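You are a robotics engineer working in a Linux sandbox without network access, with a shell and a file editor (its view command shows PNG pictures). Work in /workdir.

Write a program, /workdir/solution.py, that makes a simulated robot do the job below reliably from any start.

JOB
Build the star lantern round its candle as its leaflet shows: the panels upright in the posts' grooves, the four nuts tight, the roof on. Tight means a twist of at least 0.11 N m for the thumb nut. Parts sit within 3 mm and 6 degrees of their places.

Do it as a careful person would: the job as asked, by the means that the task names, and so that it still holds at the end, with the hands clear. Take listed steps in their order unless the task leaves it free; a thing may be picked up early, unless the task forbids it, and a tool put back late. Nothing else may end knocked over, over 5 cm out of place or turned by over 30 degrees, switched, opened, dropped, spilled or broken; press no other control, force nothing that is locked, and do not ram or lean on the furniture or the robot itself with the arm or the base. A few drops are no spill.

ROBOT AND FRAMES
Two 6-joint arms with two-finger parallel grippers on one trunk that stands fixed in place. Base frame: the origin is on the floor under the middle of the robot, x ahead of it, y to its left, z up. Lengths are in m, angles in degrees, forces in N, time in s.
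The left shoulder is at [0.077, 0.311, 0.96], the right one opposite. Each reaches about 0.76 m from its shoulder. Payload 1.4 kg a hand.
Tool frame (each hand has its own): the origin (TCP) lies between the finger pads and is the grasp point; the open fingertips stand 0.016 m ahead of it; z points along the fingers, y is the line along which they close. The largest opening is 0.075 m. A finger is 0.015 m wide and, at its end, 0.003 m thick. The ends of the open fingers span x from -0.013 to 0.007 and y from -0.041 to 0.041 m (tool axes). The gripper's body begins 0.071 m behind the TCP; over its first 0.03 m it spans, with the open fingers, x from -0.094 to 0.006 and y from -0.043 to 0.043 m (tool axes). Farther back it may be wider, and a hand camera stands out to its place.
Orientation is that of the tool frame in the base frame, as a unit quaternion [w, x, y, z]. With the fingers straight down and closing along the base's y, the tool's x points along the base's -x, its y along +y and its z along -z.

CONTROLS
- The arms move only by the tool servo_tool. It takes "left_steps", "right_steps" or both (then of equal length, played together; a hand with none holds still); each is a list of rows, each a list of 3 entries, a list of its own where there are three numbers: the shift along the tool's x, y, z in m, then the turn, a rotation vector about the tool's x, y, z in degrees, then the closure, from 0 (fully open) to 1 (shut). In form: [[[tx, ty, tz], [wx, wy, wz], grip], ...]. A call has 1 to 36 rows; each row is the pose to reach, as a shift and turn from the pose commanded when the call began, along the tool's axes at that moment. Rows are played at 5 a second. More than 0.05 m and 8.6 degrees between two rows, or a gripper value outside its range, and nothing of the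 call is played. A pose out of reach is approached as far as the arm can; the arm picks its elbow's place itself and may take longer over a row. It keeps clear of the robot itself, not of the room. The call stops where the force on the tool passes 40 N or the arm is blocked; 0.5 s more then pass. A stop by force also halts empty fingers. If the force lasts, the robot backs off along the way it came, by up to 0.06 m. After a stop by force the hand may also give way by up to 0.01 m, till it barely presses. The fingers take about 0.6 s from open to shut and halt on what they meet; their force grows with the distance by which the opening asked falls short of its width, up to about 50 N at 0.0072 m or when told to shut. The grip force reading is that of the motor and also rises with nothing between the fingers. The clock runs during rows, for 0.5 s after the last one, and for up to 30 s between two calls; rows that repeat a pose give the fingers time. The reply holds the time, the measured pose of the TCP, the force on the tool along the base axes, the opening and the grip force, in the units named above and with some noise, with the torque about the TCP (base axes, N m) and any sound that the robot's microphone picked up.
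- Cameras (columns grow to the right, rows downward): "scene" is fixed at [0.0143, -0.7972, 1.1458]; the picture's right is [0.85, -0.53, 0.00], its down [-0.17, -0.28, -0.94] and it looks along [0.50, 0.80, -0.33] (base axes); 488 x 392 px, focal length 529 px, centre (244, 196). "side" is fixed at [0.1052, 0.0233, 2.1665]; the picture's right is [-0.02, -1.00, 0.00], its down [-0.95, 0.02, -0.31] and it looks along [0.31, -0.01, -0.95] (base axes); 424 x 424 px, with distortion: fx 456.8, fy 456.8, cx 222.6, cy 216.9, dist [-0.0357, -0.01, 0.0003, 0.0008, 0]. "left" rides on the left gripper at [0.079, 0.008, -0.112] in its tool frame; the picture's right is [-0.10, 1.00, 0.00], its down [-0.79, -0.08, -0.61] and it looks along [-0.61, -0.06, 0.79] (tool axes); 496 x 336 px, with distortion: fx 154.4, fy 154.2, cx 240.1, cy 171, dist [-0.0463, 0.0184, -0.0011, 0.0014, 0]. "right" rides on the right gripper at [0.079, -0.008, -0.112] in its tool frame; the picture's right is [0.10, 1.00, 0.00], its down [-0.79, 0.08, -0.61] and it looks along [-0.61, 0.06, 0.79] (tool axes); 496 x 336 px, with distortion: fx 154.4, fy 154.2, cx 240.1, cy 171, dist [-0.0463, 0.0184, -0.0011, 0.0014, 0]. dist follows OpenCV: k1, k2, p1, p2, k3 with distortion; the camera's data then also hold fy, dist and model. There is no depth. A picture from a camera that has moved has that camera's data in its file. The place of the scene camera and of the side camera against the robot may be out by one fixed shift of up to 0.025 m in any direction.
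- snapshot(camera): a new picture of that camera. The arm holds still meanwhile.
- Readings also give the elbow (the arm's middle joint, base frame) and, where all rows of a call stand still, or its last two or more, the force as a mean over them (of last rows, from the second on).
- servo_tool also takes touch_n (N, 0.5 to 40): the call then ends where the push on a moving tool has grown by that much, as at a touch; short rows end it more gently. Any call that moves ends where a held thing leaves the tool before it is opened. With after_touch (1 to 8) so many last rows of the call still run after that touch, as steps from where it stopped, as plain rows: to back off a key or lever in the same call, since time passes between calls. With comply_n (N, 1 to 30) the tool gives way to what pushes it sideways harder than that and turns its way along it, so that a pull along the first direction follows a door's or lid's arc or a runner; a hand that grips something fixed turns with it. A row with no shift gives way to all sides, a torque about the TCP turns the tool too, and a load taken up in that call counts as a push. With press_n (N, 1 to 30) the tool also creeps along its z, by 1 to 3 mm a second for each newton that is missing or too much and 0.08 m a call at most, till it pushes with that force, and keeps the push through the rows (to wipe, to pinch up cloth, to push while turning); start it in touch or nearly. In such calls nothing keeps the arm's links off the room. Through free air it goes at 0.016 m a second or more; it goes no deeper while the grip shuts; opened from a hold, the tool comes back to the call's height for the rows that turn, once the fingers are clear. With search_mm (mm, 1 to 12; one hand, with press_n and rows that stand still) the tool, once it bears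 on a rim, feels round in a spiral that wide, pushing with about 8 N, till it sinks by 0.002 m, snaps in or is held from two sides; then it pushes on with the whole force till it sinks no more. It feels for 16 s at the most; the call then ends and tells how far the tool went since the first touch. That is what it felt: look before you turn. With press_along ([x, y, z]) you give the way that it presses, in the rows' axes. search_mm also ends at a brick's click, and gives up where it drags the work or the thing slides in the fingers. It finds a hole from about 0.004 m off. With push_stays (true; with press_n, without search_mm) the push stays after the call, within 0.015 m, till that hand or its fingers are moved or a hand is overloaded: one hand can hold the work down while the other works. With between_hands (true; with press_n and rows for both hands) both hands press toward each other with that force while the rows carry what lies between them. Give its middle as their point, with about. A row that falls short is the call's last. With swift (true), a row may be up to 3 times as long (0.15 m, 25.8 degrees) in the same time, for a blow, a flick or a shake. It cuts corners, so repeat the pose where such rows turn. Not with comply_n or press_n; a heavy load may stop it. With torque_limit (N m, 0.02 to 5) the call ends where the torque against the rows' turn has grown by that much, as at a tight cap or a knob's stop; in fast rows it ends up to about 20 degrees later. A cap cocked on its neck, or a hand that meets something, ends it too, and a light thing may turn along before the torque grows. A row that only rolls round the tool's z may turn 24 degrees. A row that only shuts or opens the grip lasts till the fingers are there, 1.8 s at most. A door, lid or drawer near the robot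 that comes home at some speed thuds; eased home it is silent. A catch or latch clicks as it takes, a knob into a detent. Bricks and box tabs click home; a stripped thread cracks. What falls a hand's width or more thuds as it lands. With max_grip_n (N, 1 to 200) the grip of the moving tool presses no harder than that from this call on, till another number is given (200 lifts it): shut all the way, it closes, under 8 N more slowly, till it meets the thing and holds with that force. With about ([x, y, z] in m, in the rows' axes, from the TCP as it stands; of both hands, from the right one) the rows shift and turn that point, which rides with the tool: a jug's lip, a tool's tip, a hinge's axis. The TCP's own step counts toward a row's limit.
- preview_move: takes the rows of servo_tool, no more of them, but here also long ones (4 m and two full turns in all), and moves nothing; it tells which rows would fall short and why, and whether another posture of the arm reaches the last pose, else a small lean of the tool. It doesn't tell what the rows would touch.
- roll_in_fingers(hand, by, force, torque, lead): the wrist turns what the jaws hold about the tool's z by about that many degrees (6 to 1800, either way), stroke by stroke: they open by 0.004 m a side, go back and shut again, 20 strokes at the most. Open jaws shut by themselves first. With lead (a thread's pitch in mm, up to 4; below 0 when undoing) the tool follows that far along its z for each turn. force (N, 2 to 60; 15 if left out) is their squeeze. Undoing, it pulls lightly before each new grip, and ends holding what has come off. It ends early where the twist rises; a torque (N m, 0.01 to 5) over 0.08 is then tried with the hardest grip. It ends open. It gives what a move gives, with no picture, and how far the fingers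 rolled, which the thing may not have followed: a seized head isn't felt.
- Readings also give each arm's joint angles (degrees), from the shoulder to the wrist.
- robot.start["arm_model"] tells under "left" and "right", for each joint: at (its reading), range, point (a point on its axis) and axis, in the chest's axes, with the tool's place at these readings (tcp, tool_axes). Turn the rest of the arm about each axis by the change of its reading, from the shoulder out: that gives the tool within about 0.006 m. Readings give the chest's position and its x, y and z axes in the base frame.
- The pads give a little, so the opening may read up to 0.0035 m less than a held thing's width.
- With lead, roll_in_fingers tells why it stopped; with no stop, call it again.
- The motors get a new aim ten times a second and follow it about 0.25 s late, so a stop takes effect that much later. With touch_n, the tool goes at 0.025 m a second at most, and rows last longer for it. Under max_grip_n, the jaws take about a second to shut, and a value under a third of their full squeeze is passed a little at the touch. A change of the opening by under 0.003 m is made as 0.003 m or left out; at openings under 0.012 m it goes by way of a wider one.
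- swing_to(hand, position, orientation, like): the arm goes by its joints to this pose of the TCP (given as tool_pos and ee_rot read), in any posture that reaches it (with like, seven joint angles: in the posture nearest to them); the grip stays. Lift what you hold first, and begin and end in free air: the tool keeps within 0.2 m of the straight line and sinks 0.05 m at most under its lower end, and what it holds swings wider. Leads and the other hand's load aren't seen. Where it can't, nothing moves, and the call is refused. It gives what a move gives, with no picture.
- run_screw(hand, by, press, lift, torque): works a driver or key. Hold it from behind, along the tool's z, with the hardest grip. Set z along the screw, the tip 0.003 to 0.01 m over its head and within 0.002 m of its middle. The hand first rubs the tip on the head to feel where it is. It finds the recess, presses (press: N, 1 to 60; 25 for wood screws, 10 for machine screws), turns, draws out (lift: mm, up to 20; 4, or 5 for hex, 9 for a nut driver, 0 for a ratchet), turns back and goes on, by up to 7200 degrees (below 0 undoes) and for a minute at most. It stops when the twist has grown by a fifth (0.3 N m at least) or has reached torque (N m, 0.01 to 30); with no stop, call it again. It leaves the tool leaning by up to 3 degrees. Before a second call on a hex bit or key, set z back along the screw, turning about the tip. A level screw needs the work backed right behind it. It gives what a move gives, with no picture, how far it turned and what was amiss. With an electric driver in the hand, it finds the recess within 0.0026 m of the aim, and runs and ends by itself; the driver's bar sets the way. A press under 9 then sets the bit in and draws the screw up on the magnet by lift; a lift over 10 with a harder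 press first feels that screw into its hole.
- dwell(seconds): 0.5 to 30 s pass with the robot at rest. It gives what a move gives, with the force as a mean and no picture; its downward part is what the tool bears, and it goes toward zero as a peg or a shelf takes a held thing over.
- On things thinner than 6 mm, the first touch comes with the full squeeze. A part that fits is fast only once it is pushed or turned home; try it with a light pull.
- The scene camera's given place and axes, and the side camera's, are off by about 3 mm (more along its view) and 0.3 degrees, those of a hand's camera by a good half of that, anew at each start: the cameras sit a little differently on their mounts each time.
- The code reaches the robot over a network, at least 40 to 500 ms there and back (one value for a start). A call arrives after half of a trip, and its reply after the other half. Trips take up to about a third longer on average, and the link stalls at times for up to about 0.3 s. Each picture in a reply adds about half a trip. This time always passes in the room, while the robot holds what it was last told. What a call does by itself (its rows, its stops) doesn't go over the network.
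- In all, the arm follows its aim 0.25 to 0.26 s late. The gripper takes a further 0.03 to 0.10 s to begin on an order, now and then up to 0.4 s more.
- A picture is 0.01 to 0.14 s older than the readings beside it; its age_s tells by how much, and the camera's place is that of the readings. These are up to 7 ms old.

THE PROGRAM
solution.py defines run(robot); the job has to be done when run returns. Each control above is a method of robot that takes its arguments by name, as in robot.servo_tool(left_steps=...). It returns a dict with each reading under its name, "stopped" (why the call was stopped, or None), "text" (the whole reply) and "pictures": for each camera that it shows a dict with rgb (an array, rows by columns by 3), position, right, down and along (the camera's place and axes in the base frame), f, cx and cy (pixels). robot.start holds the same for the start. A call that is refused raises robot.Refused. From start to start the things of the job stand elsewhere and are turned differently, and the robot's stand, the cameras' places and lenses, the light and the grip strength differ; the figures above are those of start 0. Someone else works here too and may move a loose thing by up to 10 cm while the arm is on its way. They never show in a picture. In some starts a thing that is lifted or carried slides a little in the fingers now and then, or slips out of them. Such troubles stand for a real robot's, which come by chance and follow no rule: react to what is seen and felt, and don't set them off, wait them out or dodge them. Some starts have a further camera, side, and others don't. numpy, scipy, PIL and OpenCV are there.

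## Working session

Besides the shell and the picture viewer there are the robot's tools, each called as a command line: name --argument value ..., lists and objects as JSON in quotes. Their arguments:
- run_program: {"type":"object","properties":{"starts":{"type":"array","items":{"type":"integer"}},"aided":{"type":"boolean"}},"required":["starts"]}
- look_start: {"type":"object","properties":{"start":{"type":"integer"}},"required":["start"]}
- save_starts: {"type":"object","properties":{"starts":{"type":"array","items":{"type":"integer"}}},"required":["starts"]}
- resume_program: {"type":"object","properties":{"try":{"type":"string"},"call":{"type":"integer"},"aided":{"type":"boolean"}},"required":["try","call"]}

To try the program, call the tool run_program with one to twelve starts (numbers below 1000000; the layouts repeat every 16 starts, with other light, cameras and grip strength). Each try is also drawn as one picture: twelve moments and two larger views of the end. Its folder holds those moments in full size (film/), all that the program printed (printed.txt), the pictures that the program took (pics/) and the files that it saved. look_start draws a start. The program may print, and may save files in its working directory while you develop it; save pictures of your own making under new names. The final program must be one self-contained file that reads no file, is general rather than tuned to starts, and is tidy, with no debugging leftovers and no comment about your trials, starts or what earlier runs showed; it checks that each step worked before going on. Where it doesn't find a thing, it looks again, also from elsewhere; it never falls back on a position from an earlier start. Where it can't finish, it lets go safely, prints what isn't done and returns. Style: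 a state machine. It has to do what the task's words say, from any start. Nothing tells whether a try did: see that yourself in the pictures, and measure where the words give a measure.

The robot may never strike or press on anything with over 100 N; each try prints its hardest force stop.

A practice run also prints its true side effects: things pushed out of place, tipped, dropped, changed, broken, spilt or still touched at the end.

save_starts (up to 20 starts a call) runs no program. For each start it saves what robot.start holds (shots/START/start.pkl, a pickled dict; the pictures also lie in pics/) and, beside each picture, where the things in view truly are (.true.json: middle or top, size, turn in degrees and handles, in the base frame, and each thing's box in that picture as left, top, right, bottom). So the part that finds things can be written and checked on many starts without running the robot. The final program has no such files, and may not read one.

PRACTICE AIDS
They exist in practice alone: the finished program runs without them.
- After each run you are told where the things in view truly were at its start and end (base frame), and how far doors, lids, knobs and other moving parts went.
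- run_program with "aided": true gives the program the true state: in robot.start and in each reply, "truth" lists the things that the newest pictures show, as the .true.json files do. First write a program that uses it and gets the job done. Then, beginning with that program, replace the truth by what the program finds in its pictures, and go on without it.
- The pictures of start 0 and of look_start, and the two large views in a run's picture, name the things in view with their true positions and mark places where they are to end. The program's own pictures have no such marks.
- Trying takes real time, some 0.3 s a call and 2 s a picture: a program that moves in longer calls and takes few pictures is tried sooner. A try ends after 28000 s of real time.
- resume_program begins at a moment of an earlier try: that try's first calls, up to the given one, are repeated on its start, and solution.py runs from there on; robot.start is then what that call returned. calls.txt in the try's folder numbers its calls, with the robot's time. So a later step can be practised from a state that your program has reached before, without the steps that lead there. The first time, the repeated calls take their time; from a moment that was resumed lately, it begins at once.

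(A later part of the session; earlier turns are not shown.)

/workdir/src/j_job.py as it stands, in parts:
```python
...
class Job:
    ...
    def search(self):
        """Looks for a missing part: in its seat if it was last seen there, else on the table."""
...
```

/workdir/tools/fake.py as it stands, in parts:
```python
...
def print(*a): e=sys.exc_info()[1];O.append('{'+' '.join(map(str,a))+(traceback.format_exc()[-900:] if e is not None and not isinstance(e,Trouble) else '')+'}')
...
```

```bash
cd /workdir; for r in runs/020_*; do echo $r $(stat -c %y $r/out.txt | cut -c12-19) $(grep '^#' $r/out.txt | tail -1 | cut -c1-50); done; echo; grep -A70 -m1 " mount nut" runs/020_start220/out.txt | cut -c1-210 | head -52
```

```text
runs/020_start208 08:07:02 #426 t=878 r=2679 cpu=100 finish nut
runs/020_start210 08:09:15 #402 t=889 r=2845 cpu=90 finish nut
runs/020_start211 08:41:47 #488 t=1297 r=4188 cpu=158 search base
runs/020_start212 08:30:33 #472 t=1062 r=4120 cpu=100 finish nut
runs/020_start213 08:23:17 #510 t=1150 r=3683 cpu=109 finish nut
runs/020_start214 08:21:51 #522 t=1204 r=3625 cpu=107 finish nut
runs/020_start215 08:09:00 #425 t=991 r=2853 cpu=111 finish nut
runs/020_start217 08:34:24 #353 t=1019 r=3174 cpu=103 tighten nut left turned
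runs/020_start220 08:34:35 #586 t=1850 r=4112 cpu=357 search base
runs/020_start221 08:15:49 #472 t=1068 r=3213 cpu=126 finish nut
runs/020_start222 08:13:27 #447 t=986 r=3070 cpu=97 finish nut
runs/020_start223 08:19:41 #451 t=1121 r=3496 cpu=101 finish nut

#217 t=540 r=1299 cpu=77 mount nut
#218 t=546 r=1305 cpu=77 screw nut left turned0
   look#221 l goal[-0.1 0.1 0.5 -0.1 -0.1 0.0] m[0.31 0.85 207.67] T:nut? base[364.3 10.0] 89.8
   look#223 l goal[-0.2 0.2 0.7 -0.1 -0.1 0.0] m[0.17 0.82 305.70] T:nut? base[364.4 10.0] 89.9
     turn#226 stop=None M[-0.05 0.17 0.02] F[1 -1 4] roll109.4 lag[1.6 -1.0 6.6 -0.1 -0.8 0.6] gap16.4
#228 t=574 r=1402 cpu=78 screw nut left turned227
   look#230 l goal[-0.1 0.1 0.0 -0.0 0.0 -0.0] m[0.22 0.84 309.56] T:nut? base[364.3 9.7] 89.7
     turn#233 stop=None M[0.06 0.08 0.04] F[1 -1 4] roll109.5 lag[1.8 -0.7 6.8 -0.1 -0.6 0.6] gap16.4
#235 t=594 r=1491 cpu=79 screw nut left turned455
   look#237 l goal[-0.1 0.1 -0.2 -0.0 -0.0 0.0] m[0.17 0.81 307.48] T:nut? base[364.1 9.7] 89.5
     turn#240 stop=None M[0.08 0.06 0.08] F[1 -1 3] roll109.9 lag[2.0 -0.8 6.0 -0.2 -0.7 0.2] gap16.4
#242 t=615 r=1577 cpu=79 screw nut left turned683
   look#244 l goal[-0.0 0.1 -0.8 -0.0 0.0 -0.0] m[0.16 0.82 301.72] T:nut? base[364.3 9.7] 89.5
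     turn#247 stop=None M[0.00 0.07 -0.03] F[-0 -0 3] roll109.8 lag[2.6 -0.6 5.7 0.1 -1.0 0.2] gap16.4
#249 t=639 r=1674 cpu=80 screw nut left turned911
   look#251 l goal[-0.1 0.1 -1.2 -0.0 0.0 0.0] m[0.21 0.84 303.23] T:nut? base[364.1 9.7] 89.5
     turn#254 stop=None M[-0.02 0.08 0.04] F[-0 -1 3] roll109.8 lag[1.7 -1.3 6.2 -0.2 -0.7 0.2] gap16.4
#256 t=659 r=1767 cpu=80 screw nut left turned1138
   look#258 l goal[-0.1 0.1 -1.8 -0.0 -0.0 0.0] m[0.17 0.85 300.39] T:nut? base[364.0 9.7] 89.5
     turn#261 stop=None M[-0.03 0.07 0.04] F[2 -2 4] roll109.5 lag[2.0 -0.9 6.0 0.1 -0.5 0.6] gap16.4
#263 t=683 r=1891 cpu=81 screw nut left turned1366
   look#265 l goal[-0.2 0.1 -2.3 -0.0 -0.0 0.0] m[0.15 0.84 300.68] T:nut? base[364.0 9.7] 89.4
     turn#268 stop=None M[0.13 0.08 0.02] F[-0 -1 2] roll109.7 lag[2.3 -0.8 5.3 -0.2 -0.7 0.4] gap16.4
#270 t=705 r=1988 cpu=82 screw nut left turned1593
   look#272 l goal[-0.2 0.1 -2.7 -0.1 -0.1 0.0] m[0.16 0.83 299.28] T:nut? base[363.7 9.6] 89.3
     turn#275 stop=None M[-0.03 0.07 0.04] F[1 -2 4] roll109.5 lag[1.3 -1.3 6.4 -0.1 -0.6 0.5] gap16.4
#277 t=727 r=2094 cpu=82 screw nut left turned1821
   look#279 l goal[-0.3 0.1 -3.2 -0.1 -0.1 0.0] m[0.19 0.85 295.70] T:nut? base[363.5 9.7] 89.2
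     turn#282 stop=None M[0.00 0.02 0.07] F[-1 -0 3] roll109.6 lag[2.1 -1.0 5.5 -0.2 -0.9 0.4] gap16.4
#284 t=750 r=2215 cpu=83 screw nut left turned2049
   look#286 l goal[-0.2 0.1 -3.6 -0.1 -0.1 0.0] m[0.17 0.84 296.90] T:nut? base[363.5 9.6] 89.2
     turn#289 stop=None M[0.02 0.04 0.10] F[-0 -2 3] roll109.4 lag[-0.5 -1.7 4.9 -0.4 -0.2 0.5] gap17.1
#291 t=774 r=2361 cpu=83 screw nut left turned2276
   look#293 l goal[-0.2 0.1 -3.8 -0.1 -0.1 0.0] m[0.14 0.84 296.32] T:nut? base[359.8 6.3] 84.5
     turn#296 stop=None M[0.06 0.05 0.05] F[-3 -1 2] roll109.4 lag[-1.5 -2.8 4.9 -0.4 0.1 0.4] gap17.1
#298 t=797 r=2501 cpu=84 tighten nut left turned2504
   MODE 0.45
   look#300 l goal[0.0 -0.0 -4.3 0.0 0.0 -0.0] m[0.01 0.00 293.81] T:nut? base[359.1 6.0] 84.6
   follow base [0.0 0.0 0.0 0.0 0.0 0.0] m[-620.48 0.01 0.00 11728.35]
setback in tighten: the base is not where it was
#300 t=802 r=2526 cpu=85 recover nut
#302 t=807 r=2531 cpu=85 choose nut
#302 t=807 r=2531 cpu=85 search base
   look#304 l
   look#306 l
   look#308 l
   look#311 r
   look#313 r
   look#316 l
   look#318 l
   look#320 r
   look#322 r
```

```bash
cd /workdir; awk '/^#3[0-9][0-9] .*(screw|tighten)|^#4[0-3][0-9] /{p=1} p' runs/020_start211/out.txt | grep -v "twist#\|spun#" | cut -c1-220 | sed -n '14,60p'
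```

```text
   look#332 l goal[-0.2 0.1 -2.9 -0.1 -0.1 0.0] m[0.23 0.86 303.03] T:nut? base[361.4 53.6] 0.2
     turn#335 stop=None M[0.12 0.12 0.06] F[2 -1 3] roll104.8 lag[2.4 -0.5 6.7 -0.2 -1.0 0.4] gap16.3
#337 t=900 r=2516 cpu=94 screw nut left turned1821
   look#339 l goal[-0.2 0.1 -3.4 -0.0 -0.1 0.0] m[0.25 0.84 300.41] T:nut? base[361.5 53.6] 0.3
     turn#342 stop=None M[-0.01 0.03 0.06] F[-0 -0 3] roll104.9 lag[1.9 -0.7 6.7 -0.2 -0.9 0.3] gap16.3
#344 t=923 r=2637 cpu=94 screw nut left turned2049
   look#346 l goal[-0.2 0.1 -3.8 -0.1 -0.1 0.0] m[0.26 0.86 302.46] T:nut? base[361.2 53.6] 0.2
     turn#349 stop=stopped in row 15 (left hand): the torque grew by the amount asked; the commanded pose is now the measured one M[-0.08 0.09 0.00] F[-1 1 0] roll12.8 lag[0.0 0.0 0.0 0.0 0.0 0.0] gap16.6
#352 t=941 r=2714 cpu=95 tighten nut left turned2179
   MODE 0.45
   look#354 l goal[-0.0 -0.0 -4.2 -0.0 0.0 0.0] m[0.26 0.85 302.62] T:nut? base[361.0 53.8] 0.3
   START T[374 55 807] yaw-90.0 tilt0 nut-c[-42 42] first-114
   look#369 l goal[-0.1 -0.0 -4.3 0.0 0.1 -0.0] m[0.16 0.85 301.86] T:nut? base[351.3 46.0] -9.8
   RESULT 0.45 screw [364 47 807] yaw-100.0 tilt0
#369 t=971 r=2869 cpu=96 screw nut left turned2179
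   look#371 l goal[-0.2 0.1 -4.0 -0.0 -0.1 0.0] m[0.24 0.85 301.34] T:nut? base[351.0 45.8] -9.7
     turn#374 stop=stopped in row 16 (left hand): the torque grew by the amount asked; the commanded pose is now the measured one M[0.03 0.07 -0.04] F[-0 1 -1] roll15.9 lag[0.0 0.0 0.0 0.0 0.0 0.0] gap17.0
#377 t=989 r=2943 cpu=96 tighten nut left turned2313
   MODE 0.45
   look#379 l goal[0.1 0.0 -3.8 -0.0 0.0 0.0] m[0.23 0.84 304.54] T:nut? base[350.6 46.0] -8.3
   follow base [-11.9 -7.5 -0.1 -0.0 0.0 -14.1] m[577.88 0.49 0.91 14179.76]
   START T[352 40 807] yaw-113.0 tilt0 nut-c[-23 55] first-114
   look#394 l goal[-0.1 0.0 -3.7 -0.1 -0.1 0.0] m[0.21 0.86 305.77] T:nut? base[330.1 35.3] -30.6
   RESULT 0.45 screw [343 37 807] yaw-121.0 tilt0
#394 t=1020 r=3068 cpu=98 screw nut left turned2313
   look#396 l goal[-0.2 0.1 -3.9 -0.0 -0.1 0.0] m[0.23 0.85 301.24] T:nut? base[330.0 35.2] -30.8
     turn#399 stop=stopped in row 4 (left hand): the torque grew by the amount asked; the commanded pose is now the measured one M[-0.03 0.03 -0.04] F[5 -4 1] roll-100.9 lag[0.0 0.0 0.0 0.0 0.0 0.0] gap16.8
#402 t=1033 r=3109 cpu=99 tighten nut left turned2319
   MODE 0.45
   look#404 l goal[-0.1 0.1 -3.8 -0.1 -0.0 0.0] m[0.23 0.85 299.89] T:nut? base[329.8 35.3] -30.7
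   START T[343 37 807] yaw-121.0 tilt0 nut-c[-14 58] first-114
   look#419 l goal[-0.2 0.1 -3.9 -0.1 -0.1 0.0] m[0.25 0.86 301.54] T:nut? base[317.9 33.6] -41.3
   RESULT 0.45 screw [331 35 807] yaw-131.0 tilt0
#419 t=1062 r=3263 cpu=100 screw nut left turned2319
   look#421 l goal[-0.1 0.1 -3.8 -0.1 -0.1 -0.0] m[0.21 0.86 304.97] T:nut? base[317.9 33.4] -41.3
     turn#424 stop=stopped in row 22 (left hand): the torque grew by the amount asked; the commanded pose is now the measured one M[0.04 -0.09 -0.04] F[0 -0 1] roll79.3 lag[0.0 0.0 0.0 0.0 0.0 0.0] gap17.5
#427 t=1081 r=3357 cpu=101 tighten nut left turned2522
   MODE 0.45
   look#429 l goal[-0.0 0.1 -3.9 -0.0 -0.0 0.0] m[0.02 0.04 301.45] T:nut? base[318.2 32.7] -39.7
   follow base [0.0 0.0 0.0 0.0 0.0 0.0] m[-591.05 0.02 0.08 14184.90]
setback in tighten: the base is not where it was
#429 t=1086 r=3381 cpu=101 recover nut
#431 t=1090 r=3400 cpu=102 choose nut
#431 t=1090 r=3400 cpu=102 search base
   look#433 l
   look#435 l
   look#437 l
```

View /workdir/runs/020_start220/film.png

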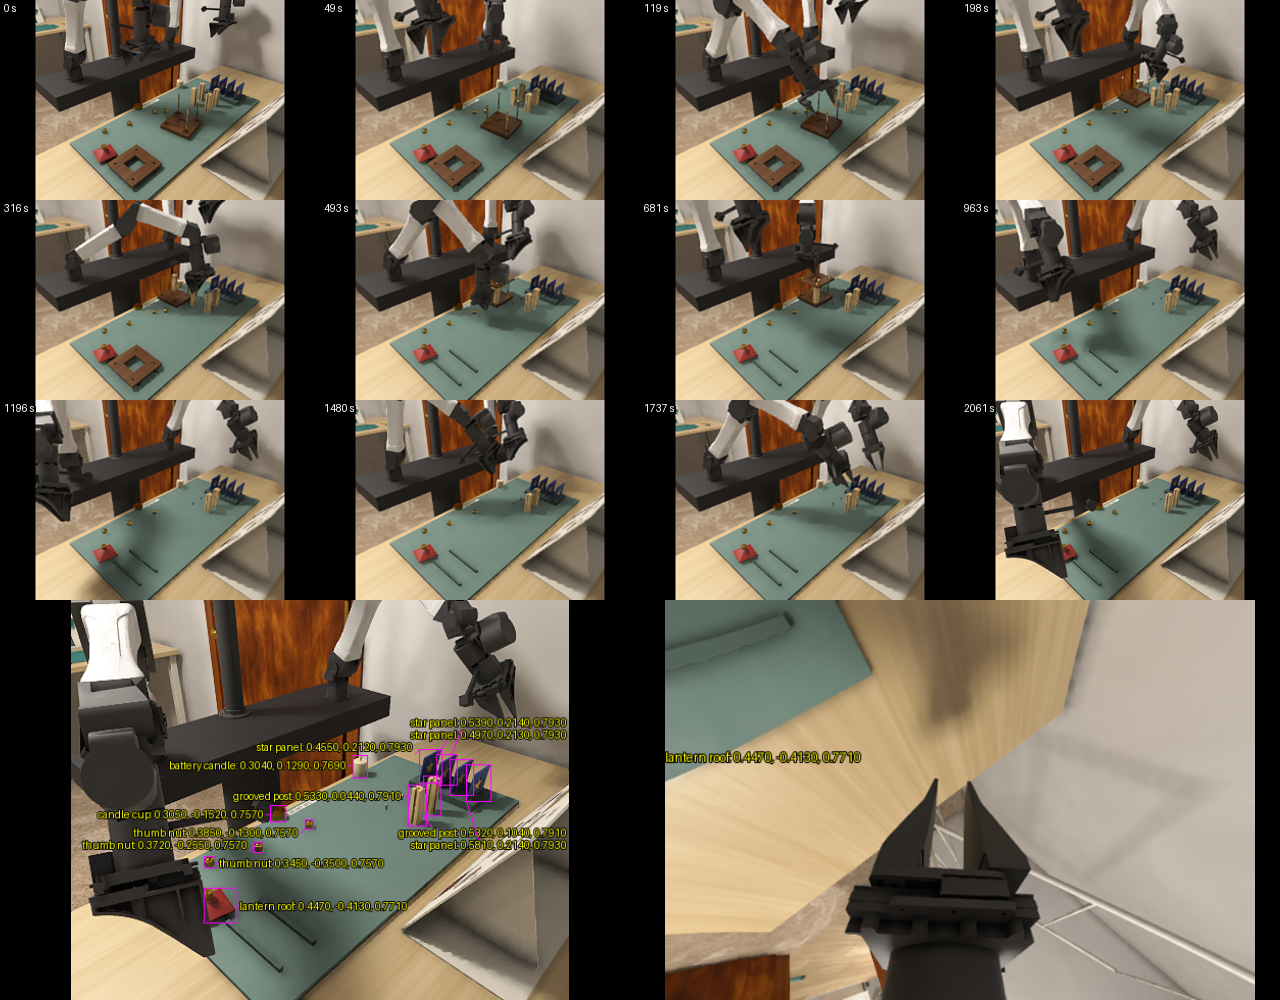

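```bash
cd /workdir; cat > /tmp/s.py <<'E'
import re,glob,numpy as np
for batch in ('016','017','018','020'):
    rows=[]
    for d in sorted(glob.glob(f'/workdir/runs/{batch}_*')):
        st=None;prev=None;stroke=None;turned=0
        for l in open(d+'/out.txt'):
            if l[0]=='#':
                p=l.split();st=p[4]
                if st in('screw','tighten') and len(p)>7: turned=int(p[7][6:])
                if st in('mount','choose'): prev=None;stroke=None
            elif re.match(r'\s+turn#',l) and prev is not None: stroke=(prev,turned,'torque' in l)
            elif 'follow base' in l and rows and rows[-1][-1]: rows[-1][1]-=float(l.split('[')[1].split(']')[0].split()[5]);rows[-1][-1]=False
            elif 'look#' in l and st in('screw','tighten'):
                b=re.search(r'base\[(\S+) (\S+)\] (\S+)',l)
                if rows: rows[-1][-1]=False
                if b:
                    y=float(b[3])
                    if stroke: rows.append([d[-3:],(stroke[0]-y+180)%360-180,stroke[1],stroke[2],True]);stroke=None
                    prev=y
            elif 'base is not where' in l and rows and st in('screw','tighten'): rows[-1][1]=999
    s=np.array([r[1] for r in rows]);late=np.array([r[2]>1900 for r in rows])
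    if len(s): print(batch,'strokes',len(s),'late',late.sum(),'late spin median',np.median(abs(s[late])).round(1),'over 5 deg:',[(r[0],round(r[1],1),r[2],r[3]) for r in rows if abs(r[1])>5])
E
python /tmp/s.py
```

```text
016 strokes 357 late 105 late spin median 0.1 over 5 deg: [('t50', 5.6, 2050, True), ('t63', 13.8, 2277, True)]
017 strokes 404 late 57 late spin median 0.1 over 5 deg: [('t73', 5.0, 2051, True)]
018 strokes 551 late 78 late spin median 0.1 over 5 deg: [('t89', 11.0, 2050, True), ('t93', 36.0, 2048, True), ('t93', 29.1, 2274, True), ('t94', 21.4, 2049, True), ('t95', 9.9, 2260, True)]
020 strokes 131 late 23 late spin median 0.5 over 5 deg: [('208', 7.9, 2235, True), ('211', 12.7, 2179, True), ('211', 999, 2319, True), ('212', 13.1, 2277, False), ('220', 999, 2276, False)]
```

```bash
cd /workdir; for r in runs/019_*; do echo $r $(stat -c %y $r/printed.txt | cut -c12-19) $(tail -1 $r/calls.txt | cut -c1-40) "|" $(grep -c "nut is tight" $r/printed.txt) $(tail -1 $r/printed.txt); done; stat -c '%y %n' solution_019.py; cmp solution.py solution_019.py && echo "solution.py is 019"
```

```text
runs/019_start101 06:58:09 1186 2893.4 s servo_tool | 4 the lantern is built
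runs/019_start103 06:37:28 1122 2571.4 s servo_tool | 4 the lantern is built
runs/019_start104 06:30:54 1108 2487.8 s servo_tool | 4 the lantern is built
runs/019_start106 06:55:15 1281 2952.3 s servo_tool | 4 the lantern is built
runs/019_start107 06:48:33 1108 2710.5 s servo_tool | 4 the lantern is built
runs/019_start109 06:33:19 1154 2565.3 s servo_tool | 4 the lantern is built
runs/019_start110 06:59:17 1160 2690.7 s servo_tool | 4 the lantern is built
runs/019_start111 06:46:41 1167 2564.0 s servo_tool | 4 the lantern is built
runs/019_start96 06:53:30 1185 2668.5 s servo_tool | 4 the lantern is built
runs/019_start97 06:30:21 1038 2462.1 s servo_tool | 4 the lantern is built
runs/019_start98 06:37:34 1139 2608.2 s servo_tool | 4 the lantern is built
runs/019_start99 06:38:49 1107 2567.7 s servo_tool | 4 the lantern is built
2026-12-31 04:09:13.920297217 +0000 solution_019.py
solution.py is 019
```

```bash
cd /workdir; cp -r src src_020 && cp src_019/*.py src/ && cat src/[a-y]_*.py | cmp - solution.py && cmp solution.py solution_019.py && python -m py_compile solution.py && echo "solution.py = tried version 019, compiles"; grep -n -E "^(import|from) " solution.py; echo "file access / aids:"; grep -n -E "\bopen\(|pickle|np\.load|imread|truth|/workdir" solution.py
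```

```text
solution.py = tried version 019, compiles
9:import collections
10:import contextlib
11:import functools
12:import itertools
14:import cv2
15:import numpy as np
16:from scipy.spatial import ConvexHull
17:from scipy.spatial.transform import Rotation
file access / aids:
```

View /workdir/runs/020_start211/film.png

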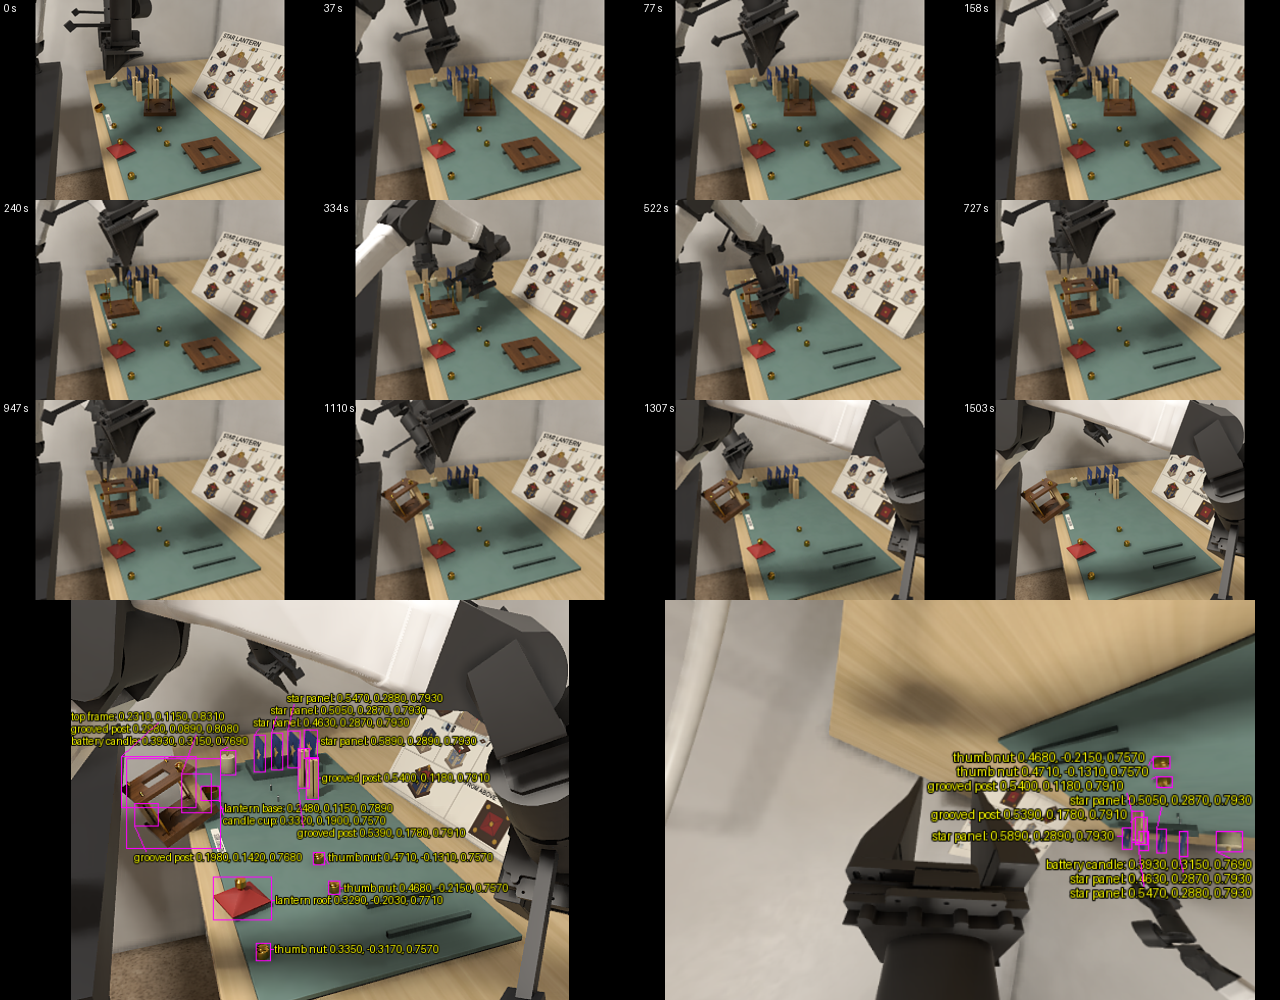

